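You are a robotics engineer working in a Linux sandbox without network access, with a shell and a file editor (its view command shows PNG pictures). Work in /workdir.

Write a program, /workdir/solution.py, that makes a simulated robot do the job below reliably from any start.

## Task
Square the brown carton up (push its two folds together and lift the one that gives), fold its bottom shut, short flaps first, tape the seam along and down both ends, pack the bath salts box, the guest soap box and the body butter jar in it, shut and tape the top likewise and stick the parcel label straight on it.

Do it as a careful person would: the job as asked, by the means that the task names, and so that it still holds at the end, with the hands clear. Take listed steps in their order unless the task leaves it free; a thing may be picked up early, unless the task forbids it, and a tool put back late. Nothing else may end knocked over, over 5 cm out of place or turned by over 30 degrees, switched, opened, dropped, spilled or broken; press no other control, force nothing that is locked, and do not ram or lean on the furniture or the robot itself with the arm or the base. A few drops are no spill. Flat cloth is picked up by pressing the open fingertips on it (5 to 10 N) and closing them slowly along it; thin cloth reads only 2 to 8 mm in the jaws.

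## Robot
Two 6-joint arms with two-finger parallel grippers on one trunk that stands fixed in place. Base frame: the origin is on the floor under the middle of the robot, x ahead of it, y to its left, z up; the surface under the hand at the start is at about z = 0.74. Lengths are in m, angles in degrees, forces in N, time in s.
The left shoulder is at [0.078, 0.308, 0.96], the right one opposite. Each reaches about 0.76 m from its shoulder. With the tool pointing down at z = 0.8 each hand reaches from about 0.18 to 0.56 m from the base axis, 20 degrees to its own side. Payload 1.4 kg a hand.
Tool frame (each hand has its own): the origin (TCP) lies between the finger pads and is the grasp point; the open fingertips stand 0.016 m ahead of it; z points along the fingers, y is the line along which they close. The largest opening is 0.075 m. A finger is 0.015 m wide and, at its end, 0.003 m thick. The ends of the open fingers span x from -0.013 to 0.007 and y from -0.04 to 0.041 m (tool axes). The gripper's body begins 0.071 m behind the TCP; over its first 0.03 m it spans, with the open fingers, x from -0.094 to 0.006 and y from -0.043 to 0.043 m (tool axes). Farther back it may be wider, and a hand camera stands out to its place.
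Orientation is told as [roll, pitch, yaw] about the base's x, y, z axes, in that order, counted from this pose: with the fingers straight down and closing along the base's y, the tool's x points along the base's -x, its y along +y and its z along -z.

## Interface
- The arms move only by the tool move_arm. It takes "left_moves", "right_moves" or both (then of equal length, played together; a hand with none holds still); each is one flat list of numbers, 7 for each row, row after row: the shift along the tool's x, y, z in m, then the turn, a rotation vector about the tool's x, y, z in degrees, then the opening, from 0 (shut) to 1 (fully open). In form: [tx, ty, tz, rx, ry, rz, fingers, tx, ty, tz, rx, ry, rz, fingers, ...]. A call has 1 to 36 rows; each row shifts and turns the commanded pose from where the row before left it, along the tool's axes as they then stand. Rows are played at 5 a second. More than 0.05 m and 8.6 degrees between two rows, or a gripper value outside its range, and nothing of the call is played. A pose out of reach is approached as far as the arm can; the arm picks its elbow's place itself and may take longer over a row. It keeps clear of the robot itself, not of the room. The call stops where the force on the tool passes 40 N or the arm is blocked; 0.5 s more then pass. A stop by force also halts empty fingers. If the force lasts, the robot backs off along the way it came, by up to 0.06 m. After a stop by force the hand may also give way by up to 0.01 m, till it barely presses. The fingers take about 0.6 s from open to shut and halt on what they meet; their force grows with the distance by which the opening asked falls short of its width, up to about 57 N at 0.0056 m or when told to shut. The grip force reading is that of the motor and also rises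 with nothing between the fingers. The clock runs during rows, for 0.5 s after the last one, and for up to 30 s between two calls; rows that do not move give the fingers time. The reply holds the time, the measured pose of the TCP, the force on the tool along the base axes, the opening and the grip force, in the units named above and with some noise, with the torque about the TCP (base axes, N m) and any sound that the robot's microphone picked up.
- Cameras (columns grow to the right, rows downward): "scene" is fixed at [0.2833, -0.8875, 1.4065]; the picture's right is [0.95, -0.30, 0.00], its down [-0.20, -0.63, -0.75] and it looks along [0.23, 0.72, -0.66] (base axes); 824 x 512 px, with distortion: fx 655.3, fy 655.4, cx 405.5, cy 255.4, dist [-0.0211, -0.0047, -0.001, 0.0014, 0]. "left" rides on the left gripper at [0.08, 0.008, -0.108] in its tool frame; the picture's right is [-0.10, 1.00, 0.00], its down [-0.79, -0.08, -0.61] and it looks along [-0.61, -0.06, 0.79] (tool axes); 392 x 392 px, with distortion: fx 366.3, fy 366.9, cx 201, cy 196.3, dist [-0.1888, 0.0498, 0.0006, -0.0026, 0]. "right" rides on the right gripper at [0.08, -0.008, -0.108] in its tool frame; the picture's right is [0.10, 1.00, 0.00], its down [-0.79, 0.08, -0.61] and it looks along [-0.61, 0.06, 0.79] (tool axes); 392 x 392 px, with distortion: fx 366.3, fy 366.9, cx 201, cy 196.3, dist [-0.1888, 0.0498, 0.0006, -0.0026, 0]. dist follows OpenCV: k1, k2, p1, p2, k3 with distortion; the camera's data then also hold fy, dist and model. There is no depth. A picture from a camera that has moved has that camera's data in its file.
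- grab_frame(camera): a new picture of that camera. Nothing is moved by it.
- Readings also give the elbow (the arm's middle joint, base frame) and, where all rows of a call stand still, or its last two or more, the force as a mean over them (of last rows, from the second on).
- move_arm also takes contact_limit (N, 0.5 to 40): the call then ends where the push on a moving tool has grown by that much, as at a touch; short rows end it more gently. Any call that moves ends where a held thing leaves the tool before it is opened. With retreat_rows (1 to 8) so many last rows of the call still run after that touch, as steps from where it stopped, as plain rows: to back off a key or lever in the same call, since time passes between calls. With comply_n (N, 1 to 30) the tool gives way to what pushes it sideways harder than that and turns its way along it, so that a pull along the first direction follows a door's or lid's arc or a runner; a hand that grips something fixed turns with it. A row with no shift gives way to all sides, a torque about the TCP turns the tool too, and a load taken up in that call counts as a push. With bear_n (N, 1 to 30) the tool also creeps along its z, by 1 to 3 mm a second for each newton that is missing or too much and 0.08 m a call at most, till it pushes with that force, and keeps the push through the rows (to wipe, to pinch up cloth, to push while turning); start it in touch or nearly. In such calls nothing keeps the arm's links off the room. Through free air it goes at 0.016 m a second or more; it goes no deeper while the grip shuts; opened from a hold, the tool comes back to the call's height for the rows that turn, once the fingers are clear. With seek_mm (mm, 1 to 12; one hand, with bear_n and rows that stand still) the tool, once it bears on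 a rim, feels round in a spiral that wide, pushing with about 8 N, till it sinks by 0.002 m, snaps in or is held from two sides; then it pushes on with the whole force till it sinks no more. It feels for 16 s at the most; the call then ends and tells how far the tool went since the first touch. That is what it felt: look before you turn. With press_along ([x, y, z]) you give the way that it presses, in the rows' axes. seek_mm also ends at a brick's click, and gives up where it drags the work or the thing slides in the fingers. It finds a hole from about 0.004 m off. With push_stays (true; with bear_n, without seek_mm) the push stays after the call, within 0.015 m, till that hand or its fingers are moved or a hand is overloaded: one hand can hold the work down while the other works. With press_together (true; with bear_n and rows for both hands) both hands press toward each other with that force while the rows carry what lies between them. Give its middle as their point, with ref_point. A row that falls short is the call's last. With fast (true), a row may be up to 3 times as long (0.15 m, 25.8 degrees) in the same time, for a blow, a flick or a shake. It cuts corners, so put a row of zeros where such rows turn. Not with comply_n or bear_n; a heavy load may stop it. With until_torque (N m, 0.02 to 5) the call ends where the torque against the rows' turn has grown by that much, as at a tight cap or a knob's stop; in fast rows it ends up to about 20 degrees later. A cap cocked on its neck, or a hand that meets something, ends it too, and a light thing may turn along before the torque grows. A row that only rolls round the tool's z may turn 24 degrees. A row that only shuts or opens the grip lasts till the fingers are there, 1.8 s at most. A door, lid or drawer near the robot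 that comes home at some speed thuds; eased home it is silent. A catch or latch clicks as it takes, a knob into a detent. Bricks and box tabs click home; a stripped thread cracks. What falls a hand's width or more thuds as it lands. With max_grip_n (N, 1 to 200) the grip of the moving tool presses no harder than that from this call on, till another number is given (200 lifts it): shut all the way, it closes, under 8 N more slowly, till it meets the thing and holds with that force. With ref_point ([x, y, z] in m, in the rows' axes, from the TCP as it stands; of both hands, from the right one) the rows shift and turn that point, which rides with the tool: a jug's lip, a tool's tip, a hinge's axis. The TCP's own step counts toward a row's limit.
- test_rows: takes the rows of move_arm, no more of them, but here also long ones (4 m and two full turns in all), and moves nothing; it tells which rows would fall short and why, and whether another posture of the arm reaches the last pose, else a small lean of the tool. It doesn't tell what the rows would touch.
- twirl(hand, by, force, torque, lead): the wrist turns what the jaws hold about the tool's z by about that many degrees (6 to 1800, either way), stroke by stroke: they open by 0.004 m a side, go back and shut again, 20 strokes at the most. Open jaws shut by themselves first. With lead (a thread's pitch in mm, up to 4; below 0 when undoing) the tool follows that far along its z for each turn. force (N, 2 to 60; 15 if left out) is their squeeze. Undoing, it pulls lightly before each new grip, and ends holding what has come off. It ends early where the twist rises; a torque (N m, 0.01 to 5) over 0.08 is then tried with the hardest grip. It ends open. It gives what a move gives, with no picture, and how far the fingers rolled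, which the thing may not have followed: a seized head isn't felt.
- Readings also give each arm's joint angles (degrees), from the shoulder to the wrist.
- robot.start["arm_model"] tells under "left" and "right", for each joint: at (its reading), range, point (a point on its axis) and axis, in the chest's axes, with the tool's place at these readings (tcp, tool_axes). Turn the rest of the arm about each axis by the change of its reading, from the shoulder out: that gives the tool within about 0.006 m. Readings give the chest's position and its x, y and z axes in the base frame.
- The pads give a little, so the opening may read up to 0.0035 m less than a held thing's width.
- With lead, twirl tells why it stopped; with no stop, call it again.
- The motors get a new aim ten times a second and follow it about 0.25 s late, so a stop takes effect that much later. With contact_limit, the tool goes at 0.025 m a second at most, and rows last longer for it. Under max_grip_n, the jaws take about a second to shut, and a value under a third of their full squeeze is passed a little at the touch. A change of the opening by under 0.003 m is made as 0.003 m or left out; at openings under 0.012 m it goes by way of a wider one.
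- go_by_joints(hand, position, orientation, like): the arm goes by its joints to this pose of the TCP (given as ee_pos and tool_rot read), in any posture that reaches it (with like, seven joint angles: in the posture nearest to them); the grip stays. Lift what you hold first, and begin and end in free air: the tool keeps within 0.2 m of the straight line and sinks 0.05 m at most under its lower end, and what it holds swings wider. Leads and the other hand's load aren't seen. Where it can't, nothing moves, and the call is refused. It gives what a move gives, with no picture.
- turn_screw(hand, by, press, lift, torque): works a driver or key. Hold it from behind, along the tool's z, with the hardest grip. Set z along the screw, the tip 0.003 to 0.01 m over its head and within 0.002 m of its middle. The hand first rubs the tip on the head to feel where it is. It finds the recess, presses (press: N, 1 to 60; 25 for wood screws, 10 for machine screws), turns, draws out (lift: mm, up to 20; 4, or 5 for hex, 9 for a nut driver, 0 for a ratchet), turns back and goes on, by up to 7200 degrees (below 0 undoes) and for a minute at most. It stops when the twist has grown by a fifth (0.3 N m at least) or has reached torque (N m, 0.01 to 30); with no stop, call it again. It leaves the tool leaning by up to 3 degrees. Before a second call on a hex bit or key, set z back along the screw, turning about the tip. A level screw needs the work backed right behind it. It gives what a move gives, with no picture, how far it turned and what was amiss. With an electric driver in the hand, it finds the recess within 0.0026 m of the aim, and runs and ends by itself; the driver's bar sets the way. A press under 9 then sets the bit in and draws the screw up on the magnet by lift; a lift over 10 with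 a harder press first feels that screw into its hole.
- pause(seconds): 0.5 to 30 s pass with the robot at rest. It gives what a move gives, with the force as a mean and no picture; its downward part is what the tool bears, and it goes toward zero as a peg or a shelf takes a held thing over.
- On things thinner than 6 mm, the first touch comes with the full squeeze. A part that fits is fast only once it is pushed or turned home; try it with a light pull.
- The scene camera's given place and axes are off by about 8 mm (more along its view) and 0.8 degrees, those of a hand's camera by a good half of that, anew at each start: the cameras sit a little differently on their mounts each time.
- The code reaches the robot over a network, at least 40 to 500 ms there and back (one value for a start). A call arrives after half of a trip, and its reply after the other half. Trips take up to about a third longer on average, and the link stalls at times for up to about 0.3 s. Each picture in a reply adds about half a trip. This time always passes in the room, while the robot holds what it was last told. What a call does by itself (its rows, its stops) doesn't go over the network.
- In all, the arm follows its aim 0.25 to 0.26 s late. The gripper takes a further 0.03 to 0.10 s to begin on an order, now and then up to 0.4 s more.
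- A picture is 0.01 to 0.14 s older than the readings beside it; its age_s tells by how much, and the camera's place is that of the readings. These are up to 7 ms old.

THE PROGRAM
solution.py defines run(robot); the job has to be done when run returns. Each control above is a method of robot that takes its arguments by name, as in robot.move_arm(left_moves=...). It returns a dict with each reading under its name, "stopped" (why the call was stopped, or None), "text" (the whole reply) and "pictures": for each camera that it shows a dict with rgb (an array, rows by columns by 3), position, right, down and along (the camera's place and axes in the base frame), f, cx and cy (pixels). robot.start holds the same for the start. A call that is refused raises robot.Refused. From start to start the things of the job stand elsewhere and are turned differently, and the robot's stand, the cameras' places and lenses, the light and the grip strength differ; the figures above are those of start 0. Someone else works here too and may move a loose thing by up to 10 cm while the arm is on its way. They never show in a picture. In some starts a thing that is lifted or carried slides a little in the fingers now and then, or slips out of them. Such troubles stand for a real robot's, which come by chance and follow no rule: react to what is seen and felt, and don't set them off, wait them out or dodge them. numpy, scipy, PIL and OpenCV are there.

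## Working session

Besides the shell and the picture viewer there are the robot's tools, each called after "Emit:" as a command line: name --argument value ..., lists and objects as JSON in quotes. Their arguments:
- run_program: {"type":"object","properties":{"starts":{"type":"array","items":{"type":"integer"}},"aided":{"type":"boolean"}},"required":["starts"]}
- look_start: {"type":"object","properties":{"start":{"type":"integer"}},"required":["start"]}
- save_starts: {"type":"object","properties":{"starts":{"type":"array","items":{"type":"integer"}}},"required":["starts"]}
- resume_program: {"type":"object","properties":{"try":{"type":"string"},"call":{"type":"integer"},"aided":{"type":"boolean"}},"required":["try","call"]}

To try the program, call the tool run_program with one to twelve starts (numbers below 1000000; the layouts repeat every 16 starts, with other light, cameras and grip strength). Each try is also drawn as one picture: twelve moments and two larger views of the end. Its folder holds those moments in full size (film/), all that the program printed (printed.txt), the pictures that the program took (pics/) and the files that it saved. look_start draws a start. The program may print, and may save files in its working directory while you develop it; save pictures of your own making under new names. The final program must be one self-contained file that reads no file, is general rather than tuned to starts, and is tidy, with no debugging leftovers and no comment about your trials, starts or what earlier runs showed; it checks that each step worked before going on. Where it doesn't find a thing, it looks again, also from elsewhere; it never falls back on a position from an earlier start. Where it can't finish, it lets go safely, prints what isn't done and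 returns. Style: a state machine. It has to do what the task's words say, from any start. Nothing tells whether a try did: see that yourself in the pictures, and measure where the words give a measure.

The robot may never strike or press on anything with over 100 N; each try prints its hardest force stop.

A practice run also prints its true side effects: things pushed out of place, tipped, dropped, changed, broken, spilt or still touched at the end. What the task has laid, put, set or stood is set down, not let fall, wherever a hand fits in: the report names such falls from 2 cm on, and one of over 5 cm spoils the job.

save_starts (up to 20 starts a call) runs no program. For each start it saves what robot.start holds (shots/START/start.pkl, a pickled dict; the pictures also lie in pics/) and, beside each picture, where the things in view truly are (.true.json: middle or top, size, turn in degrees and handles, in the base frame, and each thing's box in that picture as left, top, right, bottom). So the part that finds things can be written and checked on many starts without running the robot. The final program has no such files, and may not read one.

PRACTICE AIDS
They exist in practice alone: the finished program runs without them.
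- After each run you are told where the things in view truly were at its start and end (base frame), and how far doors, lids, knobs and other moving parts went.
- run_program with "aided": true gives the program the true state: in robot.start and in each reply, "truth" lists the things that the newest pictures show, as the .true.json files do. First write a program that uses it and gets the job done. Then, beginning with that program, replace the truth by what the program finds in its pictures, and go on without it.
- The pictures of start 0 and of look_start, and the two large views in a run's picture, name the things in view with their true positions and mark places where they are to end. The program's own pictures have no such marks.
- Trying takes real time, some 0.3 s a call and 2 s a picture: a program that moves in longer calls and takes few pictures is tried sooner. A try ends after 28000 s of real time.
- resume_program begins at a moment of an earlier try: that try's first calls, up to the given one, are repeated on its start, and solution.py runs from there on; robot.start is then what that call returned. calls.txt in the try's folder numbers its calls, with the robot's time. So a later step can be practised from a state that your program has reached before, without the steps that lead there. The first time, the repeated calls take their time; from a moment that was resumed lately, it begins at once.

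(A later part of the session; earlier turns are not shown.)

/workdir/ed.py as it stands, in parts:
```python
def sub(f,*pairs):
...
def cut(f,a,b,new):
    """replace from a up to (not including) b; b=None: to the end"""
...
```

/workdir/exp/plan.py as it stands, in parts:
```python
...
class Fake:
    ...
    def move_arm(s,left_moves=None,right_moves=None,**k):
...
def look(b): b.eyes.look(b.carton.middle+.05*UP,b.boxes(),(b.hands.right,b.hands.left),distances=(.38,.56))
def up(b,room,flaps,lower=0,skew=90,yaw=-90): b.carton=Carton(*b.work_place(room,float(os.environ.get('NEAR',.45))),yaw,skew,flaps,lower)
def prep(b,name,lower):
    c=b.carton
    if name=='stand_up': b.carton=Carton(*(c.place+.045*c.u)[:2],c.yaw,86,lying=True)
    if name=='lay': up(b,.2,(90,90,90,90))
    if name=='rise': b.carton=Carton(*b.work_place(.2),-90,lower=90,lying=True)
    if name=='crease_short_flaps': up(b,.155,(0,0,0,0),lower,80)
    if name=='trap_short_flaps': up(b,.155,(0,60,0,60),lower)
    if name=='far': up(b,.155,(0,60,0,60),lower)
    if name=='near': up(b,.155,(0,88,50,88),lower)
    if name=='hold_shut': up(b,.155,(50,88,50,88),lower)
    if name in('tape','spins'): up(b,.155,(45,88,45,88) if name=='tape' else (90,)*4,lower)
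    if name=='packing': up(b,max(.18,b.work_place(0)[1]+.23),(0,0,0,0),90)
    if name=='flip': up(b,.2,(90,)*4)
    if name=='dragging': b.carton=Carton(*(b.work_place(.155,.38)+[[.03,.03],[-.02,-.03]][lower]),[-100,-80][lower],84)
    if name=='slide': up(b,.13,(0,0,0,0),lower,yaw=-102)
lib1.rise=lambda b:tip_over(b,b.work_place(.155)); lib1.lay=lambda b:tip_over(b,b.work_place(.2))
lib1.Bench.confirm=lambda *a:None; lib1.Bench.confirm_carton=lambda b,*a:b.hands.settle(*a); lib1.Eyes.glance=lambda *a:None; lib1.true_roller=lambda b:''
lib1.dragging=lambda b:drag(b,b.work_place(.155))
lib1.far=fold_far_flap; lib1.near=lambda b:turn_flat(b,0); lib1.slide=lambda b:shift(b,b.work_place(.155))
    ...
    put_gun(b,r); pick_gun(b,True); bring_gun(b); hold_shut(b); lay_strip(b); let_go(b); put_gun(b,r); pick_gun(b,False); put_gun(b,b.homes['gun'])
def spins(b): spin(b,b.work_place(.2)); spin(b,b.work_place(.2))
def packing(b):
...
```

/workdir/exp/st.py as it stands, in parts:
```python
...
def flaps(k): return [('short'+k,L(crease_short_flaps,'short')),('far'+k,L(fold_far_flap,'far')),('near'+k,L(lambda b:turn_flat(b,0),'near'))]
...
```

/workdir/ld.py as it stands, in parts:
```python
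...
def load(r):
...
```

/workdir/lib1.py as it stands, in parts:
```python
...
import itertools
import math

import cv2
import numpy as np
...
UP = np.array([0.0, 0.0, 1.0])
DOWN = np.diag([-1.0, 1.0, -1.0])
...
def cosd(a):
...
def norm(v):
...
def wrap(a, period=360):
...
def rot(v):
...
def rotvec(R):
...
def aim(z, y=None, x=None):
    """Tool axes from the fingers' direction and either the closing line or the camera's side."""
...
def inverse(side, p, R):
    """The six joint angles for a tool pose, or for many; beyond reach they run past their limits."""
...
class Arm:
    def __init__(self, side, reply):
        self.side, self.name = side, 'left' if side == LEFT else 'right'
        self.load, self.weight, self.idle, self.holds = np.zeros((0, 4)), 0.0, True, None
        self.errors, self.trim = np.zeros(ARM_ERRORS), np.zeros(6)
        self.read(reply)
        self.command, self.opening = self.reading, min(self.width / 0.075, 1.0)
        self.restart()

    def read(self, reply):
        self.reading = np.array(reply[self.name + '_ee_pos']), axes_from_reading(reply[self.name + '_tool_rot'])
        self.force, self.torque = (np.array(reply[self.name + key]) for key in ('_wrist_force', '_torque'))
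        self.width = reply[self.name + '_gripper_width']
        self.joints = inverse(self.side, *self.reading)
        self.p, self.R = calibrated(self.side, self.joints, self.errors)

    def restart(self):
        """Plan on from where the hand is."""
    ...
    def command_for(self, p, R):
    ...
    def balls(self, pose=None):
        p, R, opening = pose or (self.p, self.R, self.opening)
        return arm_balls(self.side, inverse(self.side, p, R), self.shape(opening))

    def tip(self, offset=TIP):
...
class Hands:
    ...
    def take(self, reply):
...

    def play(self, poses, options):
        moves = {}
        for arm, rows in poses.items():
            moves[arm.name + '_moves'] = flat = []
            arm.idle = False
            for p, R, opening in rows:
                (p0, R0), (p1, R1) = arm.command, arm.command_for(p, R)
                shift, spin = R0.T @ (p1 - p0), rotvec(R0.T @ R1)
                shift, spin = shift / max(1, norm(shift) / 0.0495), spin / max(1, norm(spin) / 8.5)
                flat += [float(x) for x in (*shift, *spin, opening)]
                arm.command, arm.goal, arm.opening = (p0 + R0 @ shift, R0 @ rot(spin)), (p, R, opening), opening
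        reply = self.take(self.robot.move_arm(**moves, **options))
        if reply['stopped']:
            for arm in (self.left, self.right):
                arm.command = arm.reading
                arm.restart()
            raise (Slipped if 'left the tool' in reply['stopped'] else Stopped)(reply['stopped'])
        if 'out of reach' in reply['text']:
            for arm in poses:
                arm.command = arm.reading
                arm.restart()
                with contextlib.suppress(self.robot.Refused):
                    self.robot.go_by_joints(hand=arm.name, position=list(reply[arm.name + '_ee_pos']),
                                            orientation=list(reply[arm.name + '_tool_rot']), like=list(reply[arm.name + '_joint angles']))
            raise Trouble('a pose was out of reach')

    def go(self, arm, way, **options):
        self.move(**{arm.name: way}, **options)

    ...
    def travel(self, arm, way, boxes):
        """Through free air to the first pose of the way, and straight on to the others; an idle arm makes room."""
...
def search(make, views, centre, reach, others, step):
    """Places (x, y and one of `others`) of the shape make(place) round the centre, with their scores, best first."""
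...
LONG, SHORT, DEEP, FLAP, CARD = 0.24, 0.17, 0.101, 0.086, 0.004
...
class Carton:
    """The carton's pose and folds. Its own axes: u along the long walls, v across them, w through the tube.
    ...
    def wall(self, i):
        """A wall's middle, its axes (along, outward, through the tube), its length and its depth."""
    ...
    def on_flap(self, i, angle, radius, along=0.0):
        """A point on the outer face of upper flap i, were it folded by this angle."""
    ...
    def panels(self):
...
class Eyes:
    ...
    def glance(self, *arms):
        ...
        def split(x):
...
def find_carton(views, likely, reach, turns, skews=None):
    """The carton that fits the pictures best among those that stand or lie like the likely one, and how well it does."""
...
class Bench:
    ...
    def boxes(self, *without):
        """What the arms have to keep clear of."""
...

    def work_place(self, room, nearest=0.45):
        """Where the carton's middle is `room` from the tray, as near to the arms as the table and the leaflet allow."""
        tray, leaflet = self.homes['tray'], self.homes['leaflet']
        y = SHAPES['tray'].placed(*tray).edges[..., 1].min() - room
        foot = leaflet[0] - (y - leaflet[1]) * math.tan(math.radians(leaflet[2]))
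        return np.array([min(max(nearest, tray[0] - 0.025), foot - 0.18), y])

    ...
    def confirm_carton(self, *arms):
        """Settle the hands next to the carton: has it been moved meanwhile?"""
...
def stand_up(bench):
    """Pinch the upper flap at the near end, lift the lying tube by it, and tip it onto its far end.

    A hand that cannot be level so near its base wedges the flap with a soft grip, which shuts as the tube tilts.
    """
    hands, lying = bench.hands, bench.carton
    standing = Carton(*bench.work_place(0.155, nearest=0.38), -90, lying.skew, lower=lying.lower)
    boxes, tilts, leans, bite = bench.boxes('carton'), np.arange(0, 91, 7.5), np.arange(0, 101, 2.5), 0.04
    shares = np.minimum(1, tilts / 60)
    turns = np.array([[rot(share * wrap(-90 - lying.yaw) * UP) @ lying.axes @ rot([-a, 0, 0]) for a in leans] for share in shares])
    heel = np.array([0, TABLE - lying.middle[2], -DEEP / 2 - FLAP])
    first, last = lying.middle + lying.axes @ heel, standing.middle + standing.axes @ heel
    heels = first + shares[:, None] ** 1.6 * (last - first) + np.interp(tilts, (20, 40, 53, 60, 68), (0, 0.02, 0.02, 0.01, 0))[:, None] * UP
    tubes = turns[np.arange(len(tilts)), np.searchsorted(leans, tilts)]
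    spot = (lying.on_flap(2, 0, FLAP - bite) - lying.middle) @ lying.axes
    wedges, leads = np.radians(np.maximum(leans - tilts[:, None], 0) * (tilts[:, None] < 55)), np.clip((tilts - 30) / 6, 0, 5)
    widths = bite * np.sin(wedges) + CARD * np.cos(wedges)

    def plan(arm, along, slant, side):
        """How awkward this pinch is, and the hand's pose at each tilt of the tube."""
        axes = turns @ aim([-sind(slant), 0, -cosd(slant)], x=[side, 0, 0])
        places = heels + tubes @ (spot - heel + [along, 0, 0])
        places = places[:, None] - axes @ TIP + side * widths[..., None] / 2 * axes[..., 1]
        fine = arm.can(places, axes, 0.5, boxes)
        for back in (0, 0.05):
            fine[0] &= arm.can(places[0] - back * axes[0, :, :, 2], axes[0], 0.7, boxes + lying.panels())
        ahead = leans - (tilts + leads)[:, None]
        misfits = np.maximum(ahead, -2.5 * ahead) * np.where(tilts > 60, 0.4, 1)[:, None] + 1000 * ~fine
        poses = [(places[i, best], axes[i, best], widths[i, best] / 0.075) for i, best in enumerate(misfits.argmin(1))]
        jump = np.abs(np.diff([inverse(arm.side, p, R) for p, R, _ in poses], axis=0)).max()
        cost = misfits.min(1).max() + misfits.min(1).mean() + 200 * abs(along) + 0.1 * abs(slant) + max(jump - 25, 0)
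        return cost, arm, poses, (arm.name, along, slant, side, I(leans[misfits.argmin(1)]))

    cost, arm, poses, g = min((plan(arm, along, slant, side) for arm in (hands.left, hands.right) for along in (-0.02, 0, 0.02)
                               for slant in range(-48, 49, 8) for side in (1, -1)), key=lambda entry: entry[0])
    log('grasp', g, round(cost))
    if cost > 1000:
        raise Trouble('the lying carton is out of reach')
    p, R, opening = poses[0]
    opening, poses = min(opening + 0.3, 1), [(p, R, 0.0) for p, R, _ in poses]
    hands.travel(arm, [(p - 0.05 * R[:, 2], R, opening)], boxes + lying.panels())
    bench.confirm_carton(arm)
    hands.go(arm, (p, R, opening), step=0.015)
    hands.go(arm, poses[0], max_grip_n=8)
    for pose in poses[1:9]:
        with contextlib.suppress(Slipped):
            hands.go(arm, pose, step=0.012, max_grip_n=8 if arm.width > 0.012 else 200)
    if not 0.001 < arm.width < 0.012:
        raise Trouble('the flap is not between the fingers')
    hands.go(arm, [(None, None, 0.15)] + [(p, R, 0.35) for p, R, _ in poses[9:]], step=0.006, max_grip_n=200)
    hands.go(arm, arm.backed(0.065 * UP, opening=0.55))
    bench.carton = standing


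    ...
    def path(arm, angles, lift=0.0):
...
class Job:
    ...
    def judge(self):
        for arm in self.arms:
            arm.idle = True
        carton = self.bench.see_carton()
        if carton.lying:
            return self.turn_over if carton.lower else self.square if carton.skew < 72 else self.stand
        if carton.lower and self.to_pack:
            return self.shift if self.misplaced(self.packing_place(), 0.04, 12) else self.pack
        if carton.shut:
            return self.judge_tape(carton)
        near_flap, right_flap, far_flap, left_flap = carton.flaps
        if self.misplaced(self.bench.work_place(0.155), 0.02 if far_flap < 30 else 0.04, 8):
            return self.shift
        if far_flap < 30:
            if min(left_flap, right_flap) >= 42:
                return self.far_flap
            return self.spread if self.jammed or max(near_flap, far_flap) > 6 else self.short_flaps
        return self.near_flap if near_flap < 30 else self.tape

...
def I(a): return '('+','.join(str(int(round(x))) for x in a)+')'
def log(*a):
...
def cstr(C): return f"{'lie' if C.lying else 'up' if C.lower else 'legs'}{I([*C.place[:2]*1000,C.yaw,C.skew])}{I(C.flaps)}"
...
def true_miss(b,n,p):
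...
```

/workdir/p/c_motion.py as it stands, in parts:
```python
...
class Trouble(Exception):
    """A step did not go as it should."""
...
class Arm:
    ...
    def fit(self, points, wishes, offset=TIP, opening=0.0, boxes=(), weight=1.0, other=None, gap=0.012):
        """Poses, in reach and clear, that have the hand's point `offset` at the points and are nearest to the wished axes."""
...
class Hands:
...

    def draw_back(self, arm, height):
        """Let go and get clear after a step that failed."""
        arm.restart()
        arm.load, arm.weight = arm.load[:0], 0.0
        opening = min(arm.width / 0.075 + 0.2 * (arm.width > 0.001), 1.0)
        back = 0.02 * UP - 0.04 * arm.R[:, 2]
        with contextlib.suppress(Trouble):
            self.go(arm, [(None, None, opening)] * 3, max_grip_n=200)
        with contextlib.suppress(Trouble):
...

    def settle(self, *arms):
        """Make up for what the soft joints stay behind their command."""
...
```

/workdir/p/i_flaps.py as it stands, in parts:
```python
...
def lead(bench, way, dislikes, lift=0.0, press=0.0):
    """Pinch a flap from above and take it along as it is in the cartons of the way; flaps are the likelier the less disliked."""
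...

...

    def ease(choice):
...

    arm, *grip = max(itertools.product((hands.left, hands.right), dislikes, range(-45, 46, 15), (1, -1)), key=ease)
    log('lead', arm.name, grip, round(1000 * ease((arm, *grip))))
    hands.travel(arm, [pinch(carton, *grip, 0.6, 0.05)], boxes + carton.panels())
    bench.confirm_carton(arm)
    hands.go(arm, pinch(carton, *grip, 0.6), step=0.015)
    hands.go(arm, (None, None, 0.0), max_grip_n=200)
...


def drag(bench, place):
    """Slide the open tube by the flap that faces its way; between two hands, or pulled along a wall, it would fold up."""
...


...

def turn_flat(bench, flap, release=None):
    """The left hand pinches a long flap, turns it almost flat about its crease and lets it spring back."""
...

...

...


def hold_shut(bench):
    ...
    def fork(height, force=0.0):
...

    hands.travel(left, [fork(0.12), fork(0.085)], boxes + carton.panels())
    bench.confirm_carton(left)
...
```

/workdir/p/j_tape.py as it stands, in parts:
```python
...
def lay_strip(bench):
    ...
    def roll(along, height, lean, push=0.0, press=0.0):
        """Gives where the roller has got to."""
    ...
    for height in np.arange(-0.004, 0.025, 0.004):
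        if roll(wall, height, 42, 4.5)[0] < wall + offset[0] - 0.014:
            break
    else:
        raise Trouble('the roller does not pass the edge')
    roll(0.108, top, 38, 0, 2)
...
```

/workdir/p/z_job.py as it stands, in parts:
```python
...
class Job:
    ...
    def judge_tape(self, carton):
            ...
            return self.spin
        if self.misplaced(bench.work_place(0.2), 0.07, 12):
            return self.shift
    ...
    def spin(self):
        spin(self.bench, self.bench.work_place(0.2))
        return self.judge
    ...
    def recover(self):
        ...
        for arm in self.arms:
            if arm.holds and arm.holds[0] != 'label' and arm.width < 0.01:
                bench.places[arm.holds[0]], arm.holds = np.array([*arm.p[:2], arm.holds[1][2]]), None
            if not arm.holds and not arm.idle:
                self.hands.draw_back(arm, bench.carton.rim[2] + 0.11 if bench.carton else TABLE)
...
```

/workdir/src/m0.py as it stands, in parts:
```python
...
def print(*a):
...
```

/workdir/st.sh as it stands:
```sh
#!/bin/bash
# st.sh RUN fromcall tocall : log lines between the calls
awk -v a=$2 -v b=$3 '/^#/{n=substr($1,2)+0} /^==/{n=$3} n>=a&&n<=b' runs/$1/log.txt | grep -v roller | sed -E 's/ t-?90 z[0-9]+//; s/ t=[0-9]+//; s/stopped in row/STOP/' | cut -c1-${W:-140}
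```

```bash
cd /workdir; grep -A22 "== stand" runs/111_start15/log.txt | cut -c1-150; grep -A24 "== short_flaps" runs/109_start7/log.txt | head -30 | cut -c1-170;  cat > /tmp/q.py <<'E'
from ld import load
import sys,glob,os
for d in sorted(glob.glob('runs/1[01][159]_start*')):
    r=os.path.basename(d); L=load(r); marks={int(f.split('mark_')[1][:4]):f.split('-')[-1][:-4] for f in glob.glob(f'runs/{r}/mark_*')}
    T={}; st=''; peak={}
    for o in L:
        for t in o.get('truth') or []: T[t['name']]=t
        a=T.get('brown carton back top flap',{}).get('now',0)
        peak[st]=max(peak.get(st,0),a)
        st=marks.get(o['n'],st)
        if st=='pack': break
    print(r,*[f'{k}{v:.0f}' for k,v in peak.items() if v>2.5 and k!='judge'],'end %.0f'%a)
E
PYTHONPATH=. python3 /tmp/q.py
```

```text
== stand 107 t=212
grasp ('right', -0.02, -24, 1, '(22,12,15,22,30,40,48,58,65,70,70,68,68)') 43
#108 L(368,379,1005)e(4,-3,-4)f(2,1,-1)w74 lie(507,-254,-88,87)(0,0,0,0) t-0 z828 
#109 R(362,-231,928)e(-2,-3,2)f(0,0,2)w41 lie(507,-254,-88,87)(0,0,0,0) t-0 z828 
#111 R(363,-229,925)e(-1,-1,-1)f(-2,-2,2)w41 lie(507,-254,-88,87)(0,0,0,0) t-0 z828 
CONFIRM lie(507,-252,-88,87)(2,1,-3,-2) 200 171 0.74 miss(0,1,0,0)
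#115 R(404,-250,905)e(-3,-3,-3)f(-5,-2,2)w41 lie(507,-254,-88,87)(0,0,0,0) t-0 z828 
#116 R(409,-247,913)e(2,0,4)f(-2,-2,0)w12 lie(510,-253,-90,85)(0,0,-4,0) t0 z828 
#117 R(427,-242,939)e(2,1,-4)f(1,0,-1)w3 lie(507,-249,-91,85)(0,0,-5,0) t7 z838 
#118 R(437,-236,967)e(2,2,-3)f(0,-1,-6)w3 up(512,-251,-91,72)(0,0,0,0) t15 z858 
#119 R(443,-229,992)e(4,2,-2)f(0,0,-5)w3 up(503,-244,-91,77)(0,0,0,0) t22 z874 
#120 R(442,-223,1014)e(3,1,-4)f(-1,-1,-4)w3 up(485,-240,-92,82)(0,0,0,0) t30 z888 
#121 R(442,-214,1039)e(6,3,1)f(-3,-5,-3)w3 legs(466,-230,-92,82)(0,0,0,0) t38 z907 
#122 R(434,-205,1048)e(5,4,-1)f(-3,-4,-3)w3 legs(439,-223,-92,84)(0,0,0,0) t46 z913 
#123 R(423,-196,1050)e(5,4,-1)f(-4,-5,-4)w3 legs(406,-213,-93,86)(0,0,0,0) t56 z915 
#124 R(409,-189,1038)e(4,3,-2)f(-4,-6,-4)w3 legs(375,-207,-92,85)(0,0,0,0) t63 z905 
#125 R(553,-188,991)e(7,5,18)f(-6,0,22)w25 legs(458,-213,-92,83)(0,0,1,-5) t95 z879 
#126 R(553,-187,1050)e(0,0,-6)f(-1,0,-2)w41 legs(446,-205,-97,84)(0,0,-1,-1) t90 z876 
== judge 126 t=259
#127 R(346,-231,1150)e(-2,0,-3)f(3,-2,4)w75 legs(446,-205,-97,84)(0,0,-1,-1) t90 z876 
#128 R(343,-232,1150)e(-2,-1,-3)f(2,-2,4)w75 legs(446,-205,-97,84)(0,0,-1,-1) t90 z876 
#129 L(372,-36,1138)e(-3,4,-3)f(-4,2,-2)w74 legs(446,-205,-97,84)(0,0,-1,-1) t90 z876 
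CARTON legs(447,-205,-96,83)(1,1,-2,-2) 591 0.75 miss(1,0,0,-1)(1,1,-1,-1)
== short_flaps 174 t=348
#175 R(364,-382,1010)e(0,-1,1)f(-2,0,0)w75 legs(441,-181,-89,71)(0,0,1,0) t90 z876 
#176 L(427,-54,987)e(-6,3,-6)f(8,-6,2)w44 legs(441,-181,-89,71)(0,0,1,0) t90 z876 
#177 R(428,-305,993)e(-9,-1,-1)f(7,-3,2)w45 legs(441,-181,-89,71)(0,0,1,0) t90 z876 
#179 L(434,-57,992)e(0,0,0)f(2,-2,-1)w44 R(437,-304,993)e(-1,-1,0)f(1,-1,0)w45 legs(441,-181,-89,71)(0,0,1,0) t90 z876 
CONFIRM legs(443,-182,-89,70)(-2,-1,-1,-3) 200 173 0.61 miss(2,0,0,-1)(-2,0,-2,-3)
#184 L(469,-136,938)e(27,3,23)f(-2,11,24)w44 R(458,-234,934)e(20,-8,19)f(-8,-8,31)w45 legs(471,-189,-88,81)(-25,74,-29,72) t91 z874 
#186 L(438,-112,1021)e(4,-2,-9)f(4,-4,0)w44 R(440,-251,1030)e(3,1,1)f(-5,1,-3)w45 legs(447,-188,-86,82)(-11,41,-13,40) t90 z876 
== judge 186 t=378
#187 R(370,-215,1143)e(-2,-2,-1)f(3,-1,2)w75 legs(447,-188,-86,82)(-11,41,-13,40) t90 z876 
#188 L(397,-51,1177)e(2,-1,-5)f(7,-2,4)w74 legs(447,-188,-86,82)(-11,41,-13,40) t90 z876 
CARTON legs(449,-188,-87,83)(-10,43,-14,39) 669 0.74 miss(2,1,0,0)(1,2,-1,-1)
== short_flaps 192 t=387
#193 R(364,-384,1011)e(0,-2,2)f(-3,1,-1)w75 legs(447,-188,-86,82)(-11,41,-13,40) t90 z876 
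#194 L(434,-105,983)e(-4,1,-11)f(7,-6,3)w44 legs(447,-188,-86,82)(-11,41,-13,40) t90 z876 
#195 R(437,-266,988)e(-10,-1,-4)f(7,-2,2)w45 legs(447,-188,-86,82)(-11,41,-13,40) t90 z876 
#197 L(437,-105,984)e(-1,1,-10)f(-6,6,-3)w44 R(446,-265,993)e(-2,0,1)f(-1,1,-3)w45 legs(447,-188,-86,82)(-11,41,-13,40) t90 z876 
CONFIRM legs(449,-187,-87,82)(-12,40,-14,39) 325 220 0.79 miss(2,1,0,0)(-1,-1,0,-1)
#202 L(447,-143,910)e(1,2,-4)f(-6,8,4)w44 R(449,-227,916)e(0,2,6)f(-7,-2,2)w45 legs(455,-195,-87,88)(-10,102,-14,118) t90 z876 
#204 L(436,-115,1013)e(-2,2,-17)f(6,-8,4)w44 R(451,-258,1034)e(3,0,4)f(-8,2,-5)w45 legs(460,-194,-84,87)(-10,58,-14,67) t90 z876 
== judge 204 t=417
#205 R(375,-271,1128)e(-5,0,-4)f(3,1,4)w75 legs(460,-194,-84,87)(-10,58,-14,67) t90 z876 
#206 L(357,-52,1126)e(4,1,-5)f(8,-4,4)w74 legs(460,-194,-84,87)(-10,58,-14,67) t90 z876 
CARTON legs(461,-193,-84,86)(-8,57,-14,68) 730 0.77 miss(1,1,0,0)(1,-1,0,1)
== shift 210 t=426
drag right [0, -30, 1] 22
#211 L(359,376,1006)e(-4,-5,-3)f(6,0,3)w74 legs(460,-194,-84,87)(-10,58,-14,67) t90 z876 
#212 R(354,-203,1030)e(-3,-4,-1)f(3,1,2)w45 legs(460,-194,-84,87)(-10,58,-14,67) t90 z876 
#214 R(357,-199,1033)e(0,0,1)f(-4,-1,-4)w45 legs(460,-194,-84,87)(-10,58,-14,67) t90 z876 
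CONFIRM legs(461,-190,-84,85)(-9,57,-14,68) 300 288 0.81 miss(2,3,0,-1)(1,-1,0,1)
101_start0 end 1
101_start10 end 0
101_start13 far_flap8 near_flap4 end 1
101_start2 far_flap4 near_flap4 tape7 end -0
101_start3 end 1
101_start4 end -1
105_start0 far_flap5 end 1
105_start10 end 0
105_start2 far_flap7 near_flap4 end 1
105_start3 far_flap5 near_flap4 end 1
105_start4 far_flap6 recover6 end 5
105_start6 far_flap4 recover3 end 1
109_start1 far_flap4 end 1
109_start10 far_flap5 tape7 recover7 end -1
109_start11 stand6 far_flap5 near_flap3 end 1
109_start5 far_flap4 near_flap3 tape8 recover8 shift8 end 1
109_start7 shift8 short_flaps19 far_flap13 near_flap10 tape8 spin7 turn_over6 end 6
109_start8 stand5 short_flaps3 far_flap4 near_flap3 tape4 recover4 end -1
111_start10 far_flap4 end -1
111_start11 far_flap4 end 0
111_start12 stand8 end 2
111_start13 far_flap4 end 1
111_start14 far_flap4 near_flap5 end 1
111_start15 stand15 short_flaps5 far_flap8 near_flap7 tape5 spin4 turn_over5 end 4
111_start4 far_flap4 near_flap4 end 0
111_start6 far_flap3 end 1
111_start7 short_flaps3 far_flap4 near_flap3 end -0
111_start9 end 0
```

```bash
cd /workdir; cat > /tmp/e.py <<'E'
from ed import *
sub('p/a_geometry.py','import math\n','import math\nimport re\n')
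sub('p/c_motion.py',
"""        self.load, self.weight, self.idle, self.holds = np.zeros((0, 4)), 0.0, True, None
""","""        self.load, self.weight, self.idle, self.holds, self.astray = np.zeros((0, 4)), 0.0, True, None, False
""",
"""        self.width = reply[self.name + '_gripper_width']
""","""        self.width, self.posture = reply[self.name + '_gripper_width'], list(reply[self.name + '_joint angles'])
""")
cut('p/c_motion.py','    def play(self','    def go(self','''    def play(self, poses, options, lenience=2):
        """One call of move_arm. It goes on after a row that fell just a little short."""
        moves, commands = {}, {arm: [] for arm in poses}
        for arm, rows in poses.items():
            moves[arm.name + '_moves'] = flat = []
            arm.idle = False
            for p, R, opening in rows:
                (p0, R0), (p1, R1) = arm.command, arm.command_for(p, R)
                shift, spin = R0.T @ (p1 - p0), rotvec(R0.T @ R1)
                shift, spin = shift / max(1, norm(shift) / 0.0495), spin / max(1, norm(spin) / 8.5)
                flat += [float(x) for x in (*shift, *spin, opening)]
                arm.command, arm.goal, arm.opening = (p0 + R0 @ shift, R0 @ rot(spin)), (p, R, opening), opening
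                commands[arm].append(arm.command)
        reply = self.take(self.robot.move_arm(**moves, **options))
        if not reply['stopped'] and 'out of reach' not in reply['text']:
            return
        short = re.search(r'row (\\d+):.*short by ([\\d.]+) m and ([\\d.]+) degrees', reply['text'])
        if short and lenience and not reply['stopped'] and float(short[2]) <= 0.015 and float(short[3]) <= 5:
            row = int(short[1])
            for arm in poses:
                arm.command = commands[arm][row - 1]
                self.align(arm)
            if row < len(rows):
                self.play({arm: poses[arm][row:] for arm in poses}, options, lenience - 1)
            return
        for arm in (self.left, self.right) if reply['stopped'] else poses:
            arm.command, arm.astray = arm.reading, True
            arm.restart()
            if not reply['stopped']:
                self.align(arm)
        raise (Slipped if 'left the tool' in reply['text'] else Stopped)(reply['stopped'] or 'a pose was out of reach')

    def align(self, arm):
        """Give the command anew, as the robot changes it when a move ends early."""
        angles, arm.astray = Rotation.from_matrix(arm.command[1] @ DOWN).as_euler('xyz', degrees=True), True
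        with contextlib.suppress(self.robot.Refused):
            self.take(self.robot.go_by_joints(hand=arm.name, position=arm.command[0].tolist(), orientation=angles.tolist(), like=arm.posture))
            arm.astray = False

''')
sub('p/c_motion.py',
"""        p, R, opening = pose
        joints = inverse(arm.side, *arm.goal[:2])
""","""        if arm.astray:
            self.align(arm)
        p, R, opening = pose
        joints = inverse(arm.side, *arm.goal[:2])
""")
sub('p/h_square.py',
"bench.work_place(0.155, nearest=0.38)","bench.work_place(0.155)",
"""    wedges, leads = np.radians(np.maximum(leans - tilts[:, None], 0) * (tilts[:, None] < 55)), np.clip((tilts - 30) / 6, 0, 5)
""","""    wedges, leads = np.radians(leans - tilts[:, None]), np.clip((tilts - 30) / 6, 0, 5)
    wedges *= (wedges > 0) & (tilts[:, None] < 55) | (tilts[:, None] > 65)
""",
"""        for back in (0, 0.05):
            fine[0] &=""","""        for back in (0, (bite + 0.014) / cosd(slant)):
            fine[0] &=""",
"        return cost, arm, poses, (arm.name, along, slant, side, I(leans[misfits.argmin(1)]))",
"        return cost, arm, poses, back, (arm.name, along, slant, side, I(leans[misfits.argmin(1)]))",
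"    cost, arm, poses, g = min(","    cost, arm, poses, back, g = min(",
"""    opening, poses = min(opening + 0.3, 1), [(p, R, 0.0) for p, R, _ in poses]
    hands.travel(arm, [(p - 0.05 * R[:, 2], R, opening)], boxes + lying.panels())
""","""    opening, loose = min(opening + 0.3, 1), [(p, R, 0.3 + 0.7 * abs(wedged)) for p, R, wedged in poses[9:]]
    poses = [(p, R, 0.0) for p, R, _ in poses]
    hands.travel(arm, [(p - back * R[:, 2], R, opening)], boxes + lying.panels())
""",
"[(None, None, 0.15)] + [(p, R, 0.35) for p, R, _ in poses[9:]]","[(None, None, 0.15)] + loose",
"opening=0.55))","opening=0.6))")
sub('p/g_survey.py',"def work_place(self, room, nearest=0.45):","def work_place(self, room):","max(nearest, tray[0] - 0.025)","max(0.45, tray[0] - 0.025)")
sub('exp/plan.py',"b.work_place(room,float(os.environ.get('NEAR',.45)))","b.work_place(room)","b.work_place(.155,.38)+[[.03,.03],[-.02,-.03]][lower]","b.work_place(.155)+[[.03,.03],[-.05,-.03]][lower]")
E
PYTHONPATH=. python3 /tmp/e.py; cp lib1.py /tmp/lib1_old.py; ./mk.sh; python3 -W ignore exp/plan.py stand_up; grep -h "^grasp" runs/111_start{6,7,9,12}/log.txt
```

```text
stand_up
  0 grasp ('right', 0, -16, 1, '(28,22,18,22,30,40,48,58,65,72,72,70,70)') 37 4s
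  1 grasp ('right', 0.02, 24, -1, '(28,20,15,22,30,40,48,58,65,72,80,82,80)') 39 5s
  2 grasp ('right', 0, 0, 1, '(10,10,15,22,30,40,48,58,65,72,75,75,70)') 29 5s
  3 grasp ('right', 0, -16, 1, '(28,22,15,22,30,40,48,58,65,72,72,70,70)') 38 4s
  4 grasp ('left', -0.02, -48, -1, '(20,8,15,22,30,40,48,58,65,72,80,80,75)') 33 5s
  5 grasp ('right', 0, -8, 1, '(30,22,15,22,30,40,48,58,65,72,72,70,68)') 40 5s
  6 grasp ('right', -0.02, -24, 1, '(35,8,15,22,30,40,48,58,60,62,62,62,60)') 53 4s
  7 grasp ('right', 0, -16, 1, '(30,25,20,22,30,40,48,58,65,72,72,70,70)') 40 4s
  8 grasp ('right', 0, -16, 1, '(35,25,18,22,30,40,48,58,65,70,68,65,62)') 46 4s
  9 grasp ('right', 0.02, 24, -1, '(12,18,18,22,30,40,48,58,65,72,80,80,80)') 25 4s
  10 grasp ('right', 0, -16, 1, '(38,28,18,22,30,40,48,58,62,65,65,62,60)') 51 4s
  11 grasp ('right', 0.02, 32, -1, '(30,22,18,22,30,40,48,58,65,72,80,85,82)') 42 5s
  12 grasp ('right', 0.02, 24, -1, '(12,15,15,22,30,40,48,58,65,72,80,80,80)') 25 4s
  13 grasp ('right', 0, 16, -1, '(20,8,15,22,30,40,48,58,65,72,80,78,75)') 30 4s
  14 grasp ('right', -0.02, -16, 1, '(28,20,15,22,30,40,48,58,65,72,72,70,68)') 42 6s
  15 grasp ('right', -0.02, -16, 1, '(28,20,15,22,30,40,48,58,65,72,72,70,68)') 42 5s
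grasp ('right', -0.02, -24, 1, '(32,8,15,22,30,40,48,52,52,60,65,68,70)') 50
grasp ('left', 0, -48, -1, '(22,8,15,22,30,40,48,58,65,72,80,80,78)') 31
grasp ('left', 0, -48, -1, '(20,8,15,22,30,40,48,58,65,72,80,82,78)') 28
grasp ('right', 0.02, 24, -1, '(15,12,15,22,30,40,48,58,65,72,80,85,85)') 24
grasp ('right', 0.02, 24, -1, '(10,12,15,22,30,40,48,58,65,72,80,85,85)') 19
```

```bash
cd /workdir; cat > /tmp/e.py <<'E'
from ed import *
sub('p/h_square.py',"0.3 + 0.7 * abs(wedged)","0.32 + abs(wedged)")
sub('p/i_flaps.py',
"""    log('lead', arm.name, grip, round(1000 * ease((arm, *grip))))
""","""    log('lead', arm.name, grip, round(1000 * ease((arm, *grip))))
    if ease((arm, *grip)) < -0.03:
        raise Trouble('no flap is within reach')
""")
cut('p/i_flaps.py','def drag(','def turn_flat(','''def tow(bench, way):
    """The right hand's open fingertips push the far flap from inside, to where it is in the cartons of the way."""
    hands, right, carton = bench.hands, bench.hands.right, bench.carton

    def behind(each, gap=0.0, lift=0.0):
        point = each.on_flap(2, each.flaps[2], FLAP - 0.025) - (CARD + gap) * each.v + lift * UP
        return right.fit([point], aim(0.5 * each.v - UP, -each.u), np.array([-0.012, 0, 0.014]), 0.8,
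                         bench.boxes('carton') + each.panels(), gap=0.008)[0]

    hands.travel(right, [behind(carton, 0.025, 0.06)], bench.boxes())
    bench.confirm_carton(right)
    hands.move(right=behind(carton, 0.02), step=0.015)
    hands.settle(right)
    hands.move(right=[behind(each) for each in way], step=0.008, turn=4)
    hands.settle(right)
    hands.move(right=[behind(way[-1], 0.025), behind(way[-1], 0.03, 0.06)], step=0.015)
    bench.carton = way[-1]


def drag(bench, place):
    """Slide the open tube by the flap that faces its way; between two hands, or pulled along a wall, it would fold up."""
    carton = bench.carton
    move, turn = np.append(place - carton.place[:2], 0), wrap(-90 - carton.yaw, 180)
    away = move[0] > 0.012 and carton.flaps[2] < 15 and abs(turn) < 30
    if away:
        move[1] = np.clip(move[1], -0.25 * move[0], 0.25 * move[0])
    way = [Carton(*(carton.place + share * move)[:2], carton.yaw + share * turn, carton.skew, carton.flaps, carton.lower)
           for share in np.linspace(0, 1, 5)]
    if away:
        tow(bench, way)
    else:
        lead(bench, way, {flap: 0.003 * (flap % 2) + 0.1 * abs(move @ carton.wall(flap)[1][:, 0]) for flap in range(4)}, lift=0.006)


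def spread(bench, flap):
    """Bend a long flap outward, as the short ones jam on it if it leans in at all."""
    carton = bench.carton
    way = [Carton(*carton.place[:2], carton.yaw, carton.skew, np.where(np.arange(4) == flap, angle, carton.flaps), carton.lower)
           for angle in (carton.flaps[flap], -12, -23, -23, -5)]
    if flap == 2:
        tow(bench, way)
    else:
        lead(bench, way, {flap: 0}, press=6)


''')
cut('p/i_flaps.py',"    hands.travel(left, [fork(0.12), fork(0.085)]",None,'''    hands.travel(left, [fork(0.11)], boxes + carton.panels())
    bench.confirm_carton(left)
    hands.move(fork(0.08), step=0.008)
    hands.settle(left)
    for height, force in ((0.073, 0), (0.066, 0), (0.059, 0), (0.05, 0), (0.04, 1), (0.03, 2), (0.018, 6), (0.005, 10), (0.002, 16)):
        hands.move(fork(height, force), step=0.008)
    seen, support, share = find_carton(bench.eyes.glance(left), carton, 0.04, (-6, 0, 6))
    log('HELD', cstr(seen), round(support), round(share, 2), true_miss(bench, 'carton', seen))
    if share > 0.6 and support > 150 and min(seen.flaps[[0, 2]]) < 70:
        raise Trouble('a long flap has escaped the fingers')


''')
sub('p/j_tape.py',"""        if roll(wall, height, 42, 4.5)[0] < wall + offset[0] - 0.014:
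            break
    else:
        raise""","""        passed = wall + offset[0] - roll(wall, height, 42, 4.5)[0]
        if passed > 0.014:
            break
    if passed < 0.005:
        raise""")
sub('p/z_job.py',"bench.work_place(0.2), 0.07","bench.work_place(0.18), 0.07","self.bench.work_place(0.2))","self.bench.work_place(0.18))",
"""            if arm.holds and arm.holds[0] != 'label' and arm.width < 0.01:
                bench.places[arm.holds[0]], arm.holds = np.array([*arm.p[:2], arm.holds[1][2]]), None
""","""            if arm.holds and arm.holds[0] != 'label' and not self.hands.still_holds(arm):
                bench.places[arm.holds[0]], arm.holds = np.array([*arm.p[:2], arm.holds[1][2]]), None
""")
sub('p/c_motion.py',"    def draw_back(self",'''    def still_holds(self, arm):
        """Shut the fingers again, as a stop halts them."""
        arm.restart()
        with contextlib.suppress(Trouble):
            self.go(arm, [(None, None, 0.0)] * 5)
        return arm.width > 0.01

    def draw_back(self''')
sub('exp/plan.py',"spin(b,b.work_place(.2)); spin(b,b.work_place(.2))","spin(b,b.work_place(.18)); spin(b,b.work_place(.18))",
"lib1.dragging=","lib1.find_carton=lambda v,c,*a:(c,0,0); lib1.true_miss=lambda *a:''; lib1.spreading=lambda b:(spread(b,2),spread(b,0)); lib1.dragging=",
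"    if name=='slide':","    if name=='spreading': up(b,.155,(4,0,4,0),lower)\n    if name=='slide':","'fork',","'fork','HELD',")
E
PYTHONPATH=. python3 /tmp/e.py; ./mk.sh; python3 -W ignore exp/plan.py dragging:0,dragging:1,spreading:0,spreading:90,spins 0 6 7 10 13
```

```text
dragging:0
  0 lead right [1, 30, -1] 17 2s
  6 lead right [1, 30, -1] 17 1s
  7 lead right [1, 30, -1] 17 1s
  10 lead right [0, -30, 1] 19 0s
  13 lead right [1, 30, -1] 17 2s
dragging:1
spreading:0
  0 lead right [0, -45, -1] -58 TROUBLE#8 no flap is within reach 1s
  6 lead right [0, -30, -1] -2 2s
  7 lead right [0, -30, -1] -2 2s
  10 #10arms-9 #11arms-8 #12arms-10 #13arms-6 #14arms-14 #15arms-16 #16arms-16 #17arms-16 lead left [0, 45, -1] 15 3s
  13 lead right [0, -15, -1] -99 TROUBLE#8 no flap is within reach 1s
spreading:90
  0 lead right [0, 0, 1] 25 1s
  6 lead right [0, 0, 1] 25 2s
  7 lead right [0, 0, 1] 25 2s
  10 lead right [0, -15, 1] 24 2s
  13 lead right [0, 0, 1] 25 2s
spins
```

```bash
cd /workdir; cat pc.py; python3 ld.py 111_start14 1005 1040 gun | head; W=150 ./st.sh 111_start14 1010 1045 | cut -c1-150 | head -40
```

```text
#!/usr/bin/env python3
"""pc.py cols size RUN n[:cam][@x,y,z,half] ... : pictures at or before the calls n (Spy numbers)"""
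import sys; sys.path.insert(0,'/workdir/exp')
from data import *
from PIL import ImageDraw
cols,S=int(sys.argv[1]),int(sys.argv[2]); ims=[]; at=None
for a in sys.argv[3:]:
    if 'start' in a: R=Replay(glob.glob('/workdir/runs/'+a)[0]); continue
    if a[0]=='@': at=eval(a[1:]) if a[1:] else None; continue
    n,_,cam=a.partition(':'); cam={'':'scene','l':'left','r':'right'}[cam]
    k=max(k for k,(f,o) in R.file.items() if k<=int(n) and cam in o['pictures']); f,o=R.file[k]; im=Image.open(f).convert('RGB')
    if at and cam=='scene':
        p=o['pictures'][cam]; v=View(dict(p,rgb=np.array(im)),*picture_pose(p)); c=v.project(np.array(at[:3])); r=at[3]*p['f']/norm(np.array(at[:3])-v.eye)
        im=im.crop((int(c[0]-r),int(c[1]-.8*r),int(c[0]+r),int(c[1]+.8*r)))
    im=im.resize((S,int(.8*S)),Image.BICUBIC); D=ImageDraw.Draw(im); D.rectangle((0,0,30,11),fill='black'); D.text((2,0),str(k),fill='yellow'); ims.append(np.array(im))
sheet(ims,cols)
1005 gun[556,-612,769]y16t0
1014 gun[556,-608,769]y16t1
1015 gun[559,-610,823]y16t1
1016 gun[435,-658,789]y72t90
#1013 R(519,-628,751)e(-1,3,0)f(-1,-1,3)w53 up(470,-252,-88,90)(90,90,90,90) 
#1014 R(520,-629,751)e(0,2,0)f(-2,2,3)w22 up(470,-252,-88,90)(90,90,90,90) 
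gunwidth 0.0218
#1015 R(525,-631,809)e(4,-1,-3)f(1,-1,-7)w22 up(470,-252,-88,90)(90,90,90,90) 
#1016 R(503,-582,976)e(1,3,13)f(0,0,0)w0 up(469,-233,-86,91)(90,90,90,90) STOP 26 (right hand): the held thing left the tool; the commanded pose is no
PRINT tape: STOP 26 (right hand): the held thing left the tool; the commanded pose is now the measured one
== recover 1017
#1018 R(503,-582,976)e(0,0,0)f(0,0,2)w0 up(469,-233,-86,91)(90,90,90,90) 
#1019 R(468,-597,1052)e(2,-3,-4)f(1,0,-4)w0 up(469,-233,-86,91)(90,90,90,90) 
== judge 1019
#1020 R(367,-383,1021)e(0,0,-2)f(-1,-2,-2)w75 up(469,-233,-86,91)(90,90,90,90) 
#1021 L(465,-30,1059)e(-1,1,-2)f(-3,1,1)w75 up(469,-233,-86,91)(90,90,90,90) 
CARTON up(469,-231,-85,90)(90,90,90,90) 203 0.71 miss(0,1,0,0)(0,0,0,0)
#1026 R(353,-496,996)e(0,3,-1)f(0,5,2)w75 up(469,-233,-86,91)(90,90,90,90) 
#1029 R(344,-463,853)e(-1,4,0)f(4,-4,-1)w75 up(469,-233,-86,91)(90,90,90,90) 
#1030 R(399,-420,910)e(-2,1,-2)f(4,-3,0)w75 up(469,-233,-86,91)(90,90,90,90) 
TAPED 0.54 1.0 0.0
== tape 1032
#1033 R(392,-539,1036)e(5,2,0)f(-4,2,-2)w75 up(469,-233,-86,91)(90,90,90,90) 
SEE gun (-65,-51,-101) [0.48 0.51] miss(6,100,22) tilt90
#1037 R(420,-519,1001)e(-1,3,-4)f(0,0,2)w75 up(469,-233,-86,91)(90,90,90,90) 
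SEE gun (-65,-64,-108) [0.42 0.6 ] miss(6,87,16) tilt90
#1041 R(362,-526,958)e(-1,1,-3)f(5,-1,0)w75 up(469,-233,-86,91)(90,90,90,90) 
SEE gun (-42,-33,-83) [0.39 0.51] miss(29,119,41) tilt90
#1045 R(416,-603,1034)e(1,-3,5)f(-5,2,-1)w75 up(469,-233,-86,91)(90,90,90,90) 
SEE gun (-79,-139,46) [0.33 0.53] miss(-8,12,-11) tilt90
```

```bash
cd /workdir; python3 -W ignore pc.py 3 420 111_start14 @0.45,-0.63,0.78,0.25 1009:r 1036:r 1040:r 1044:r 1048:r 1035; cat > /tmp/q.py <<'E'
from ld import load
import glob,os
for d in sorted(glob.glob('runs/1*_start*'))+sorted(glob.glob('runs/09*_start*')):
    r=os.path.basename(d)
    try: L=load(r)
    except Exception: continue
    for i,o in enumerate(L):
        if o.get('stopped') and 'left the tool' in o['stopped']:
            arm='right' if 'right' in o['stopped'] else 'left'
            w0=L[i-1].get(arm+'_gripper_width',0)
            if w0<.015: continue
            nm='tape gun' if w0<.03 else None
            after=[t for q in L[i:i+12] for t in q.get('truth') or [] if (t['name'].endswith('tape gun') if nm else t['name'].endswith(('box','jar')))]
            last={t['name']:t for t in after}
            print(r,o['n'],o['stopped'][:16],'z%.2f'%o[arm+'_ee_pos'][2],*[f"{n.split()[1]}{[round(x*1000) for x in t['centre']]}y{t.get('yaw',0):.0f}t{t.get('tilt',0):.0f}".replace(' ','') for n,t in last.items()])
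E
PYTHONPATH=. python3 /tmp/q.py
```

```text
101_start10 150 stopped in row 3 z0.94
105_start4 118 stopped in row 4 z0.95 tape[459,-489,769]y-1t0
105_start6 118 stopped in row 4 z0.94
106_start4 190 stopped in row 2 z0.97 salts[490,150,763]y-90t0 soap[395,192,759]y-90t0 butter[395,95,764]y-90t0
108_start4 194 stopped in row 1 z0.97 salts[490,150,763]y-90t0 soap[395,192,759]y-90t0 butter[395,95,764]y-90t0
108_start4 195 stopped in row 1 z0.96
109_start1 168 stopped in row 1 z0.96 salts[540,50,763]y-90t0 soap[445,92,759]y-90t0 butter[445,-5,764]y-90t0
109_start1 170 stopped in row 1 z0.96 salts[540,50,763]y-90t0 soap[445,92,759]y-90t0 butter[445,-5,764]y-90t0
109_start1 171 stopped in row 1 z0.96 salts[540,50,763]y-90t0 soap[445,92,759]y-90t0 butter[445,-5,764]y-90t0
109_start1 172 stopped in row 1 z0.96
109_start1 629 stopped in row 1 z0.87 salts[516,-225,766]y-95t0 soap[443,-175,762]y-95t0 butter[439,-264,767]y138t0
109_start1 630 stopped in row 1 z0.87
109_start10 117 stopped in row 4 z0.94 tape[494,-562,769]y27t0
109_start10 188 stopped in row 1 z0.96 salts[490,150,763]y-90t0 soap[395,192,759]y-90t0 butter[395,95,764]y-90t0
109_start10 190 stopped in row 1 z0.96 salts[490,150,763]y-90t0 soap[395,192,759]y-90t0 butter[395,95,764]y-90t0
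109_start10 191 stopped in row 2 z0.95 salts[490,150,763]y-90t0 soap[395,192,759]y-90t0 butter[395,95,764]y-90t0
109_start11 171 stopped in row 1 z0.96 salts[504,71,763]y-165t0 soap[520,173,759]y-165t0 butter[426,149,764]y-165t0
109_start11 173 stopped in row 1 z0.95 salts[504,71,763]y-165t0 soap[520,173,759]y-165t0 butter[426,149,764]y-165t0
109_start11 175 stopped in row 1 z0.95
109_start5 178 stopped in row 1 z0.95 salts[540,100,763]y-90t0 soap[445,142,759]y-90t0 butter[445,45,764]y-90t0
109_start5 180 stopped in row 1 z0.95 salts[540,100,763]y-90t0 soap[445,142,759]y-90t0 butter[445,45,764]y-90t0
109_start5 181 stopped in row 2 z0.94 salts[540,100,763]y-90t0 soap[445,142,759]y-90t0 butter[445,45,764]y-90t0
109_start5 182 stopped in row 2 z0.94
109_start5 763 stopped in row 1 z0.85 salts[512,-158,766]y87t0 soap[436,-112,762]y-92t0 butter[434,-200,767]y60t0
109_start7 122 stopped in row 4 z0.94 tape[441,-570,769]y0t0
109_start7 249 stopped in row 1 z0.96 salts[416,143,763]y-5t0 soap[366,52,759]y-5t0 butter[462,43,764]y-5t0
109_start7 251 stopped in row 1 z0.95
109_start8 123 stopped in row 4 z0.94
109_start8 177 stopped in row 1 z0.95 salts[554,103,763]y-86t0 soap[457,139,759]y-86t0 butter[463,42,764]y-86t0
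109_start8 178 stopped in row 1 z0.95
109_start8 484 stopped in row 4 z0.83 tape[448,-556,769]y23t0
109_start8 823 stopped in row 1 z0.86 salts[531,-164,766]y91t0 soap[451,-122,762]y-88t0 butter[453,-210,767]y142t0
109_start8 825 stopped in row 1 z0.86 salts[535,-175,766]y87t0 soap[457,-127,762]y-92t0 butter[454,-215,767]y138t0
109_start8 827 stopped in row 1 z0.85
111_start10 118 stopped in row 4 z0.94 tape[494,-562,769]y27t0
111_start10 194 stopped in row 1 z0.95 salts[490,150,763]y-90t0 soap[395,192,759]y-90t0 butter[425,90,764]y-93t0
111_start10 196 stopped in row 1 z0.94
111_start10 830 stopped in row 1 z0.86
111_start11 194 stopped in row 1 z0.96 salts[504,71,763]y-165t0 soap[520,173,759]y-165t0 butter[426,149,764]y-165t0
111_start11 196 stopped in row 1 z0.95
111_start11 690 stopped in row 1 z0.87 salts[510,-166,766]y-89t0 soap[430,-115,762]y-90t0 butter[434,-209,767]y98t0
111_start11 691 stopped in row 1 z0.86 salts[510,-166,766]y-89t0 soap[430,-115,762]y-90t0 butter[434,-209,767]y98t0
111_start11 692 stopped in row 1 z0.86
111_start11 864 stopped in row 5 z0.92 tape[439,-599,769]y4t0
111_start11 896 stopped in row 2 z0.99 tape[607,-458,769]y120t0
111_start13 197 stopped in row 1 z0.94 salts[559,-7,763]y-87t0 soap[462,31,759]y-87t0 butter[466,-66,764]y-87t0
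111_start13 198 stopped in row 1 z0.94 salts[559,-7,763]y-87t0 soap[462,31,759]y-87t0 butter[466,-66,764]y-87t0
111_start13 199 stopped in row 1 z0.94
111_start14 171 stopped in row 1 z0.96 salts[540,50,763]y-90t0 soap[445,92,759]y-90t0 butter[445,-5,764]y-90t0
111_start14 172 stopped in row 2 z0.95 salts[540,50,763]y-90t0 soap[445,92,759]y-90t0 butter[445,-5,764]y-90t0
111_start14 173 stopped in row 1 z0.95
111_start14 495 stopped in row 5 z0.99 salts[582,74,763]y-91t0 soap[514,125,759]y-87t0
111_start14 707 stopped in row 1 z0.87 salts[526,-217,766]y89t0 soap[450,-169,762]y-92t0
111_start14 984 stopped in row 4 z0.84 tape[556,-612,769]y16t0
111_start14 1016 stopped in row 2 z0.98 tape[435,-658,789]y72t90
111_start15 173 stopped in row 1 z0.96 salts[540,50,763]y-90t0 soap[445,92,759]y-90t0
111_start15 175 stopped in row 1 z0.96 salts[540,50,763]y-90t0 soap[445,92,759]y-90t0
111_start15 176 stopped in row 2 z0.96 salts[540,50,763]y-90t0 soap[445,92,759]y-90t0
111_start15 177 stopped in row 1 z0.95
111_start15 684 stopped in row 1 z0.87 salts[524,-202,766]y-87t0 soap[445,-165,762]y-87t0 butter[449,-254,767]y148t0
111_start15 686 stopped in row 1 z0.87 salts[524,-202,766]y-87t0 soap[445,-165,762]y-87t0 butter[449,-254,767]y148t0
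111_start15 687 stopped in row 1 z0.87 salts[524,-202,766]y-87t0 soap[445,-164,762]y-87t0 butter[449,-254,767]y147t0
111_start15 688 stopped in row 1 z0.87
111_start4 117 stopped in row 4 z0.95 tape[459,-489,769]y-1t0
111_start4 194 stopped in row 1 z0.96 salts[490,150,763]y-90t0 soap[395,192,759]y-90t0 butter[395,95,764]y-90t0
111_start4 195 stopped in row 1 z0.96 salts[490,150,763]y-90t0 soap[395,192,759]y-90t0 butter[395,95,764]y-90t0
111_start4 196 stopped in row 1 z0.96
111_start4 691 stopped in row 1 z0.88 salts[506,-113,766]y89t0 soap[433,-68,762]y88t0 butter[435,-155,767]y145t0
111_start4 693 stopped in row 1 z0.88 salts[507,-113,766]y89t0 soap[433,-68,762]y88t0 butter[436,-155,767]y145t0
111_start4 694 stopped in row 1 z0.87 salts[507,-113,766]y89t0 soap[433,-68,762]y88t0 butter[436,-155,767]y145t0
111_start6 121 stopped in row 4 z0.94
111_start6 196 stopped in row 1 z0.95 salts[440,97,763]y-87t0 soap[343,133,759]y-87t0 butter[349,36,764]y-87t0
111_start6 197 stopped in row 1 z0.95 salts[440,97,763]y-87t0 soap[343,133,759]y-87t0 butter[349,36,764]y-87t0
111_start6 198 stopped in row 1 z0.94
111_start6 506 stopped in row 6 z0.96 salts[441,97,763]y-86t0 soap[271,99,762]y-82t163 butter[407,-276,767]y136t0
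111_start7 249 stopped in row 1 z0.95 salts[415,144,763]y-5t0 soap[365,52,759]y-5t0 butter[462,44,764]y-5t0
111_start7 251 stopped in row 1 z0.95 salts[415,144,763]y-5t0 soap[365,52,759]y-5t0 butter[462,44,764]y-5t0
111_start7 252 stopped in row 1 z0.95 salts[415,144,763]y-5t0 soap[365,52,759]y-5t0 butter[462,44,764]y-5t0
111_start7 253 stopped in row 1 z0.94
111_start7 699 stopped in row 1 z0.86 salts[500,-171,766]y90t0
111_start7 700 stopped in row 1 z0.86 salts[500,-171,766]y90t0
111_start7 701 stopped in row 1 z0.86 tape[425,-579,769]y18t0
```

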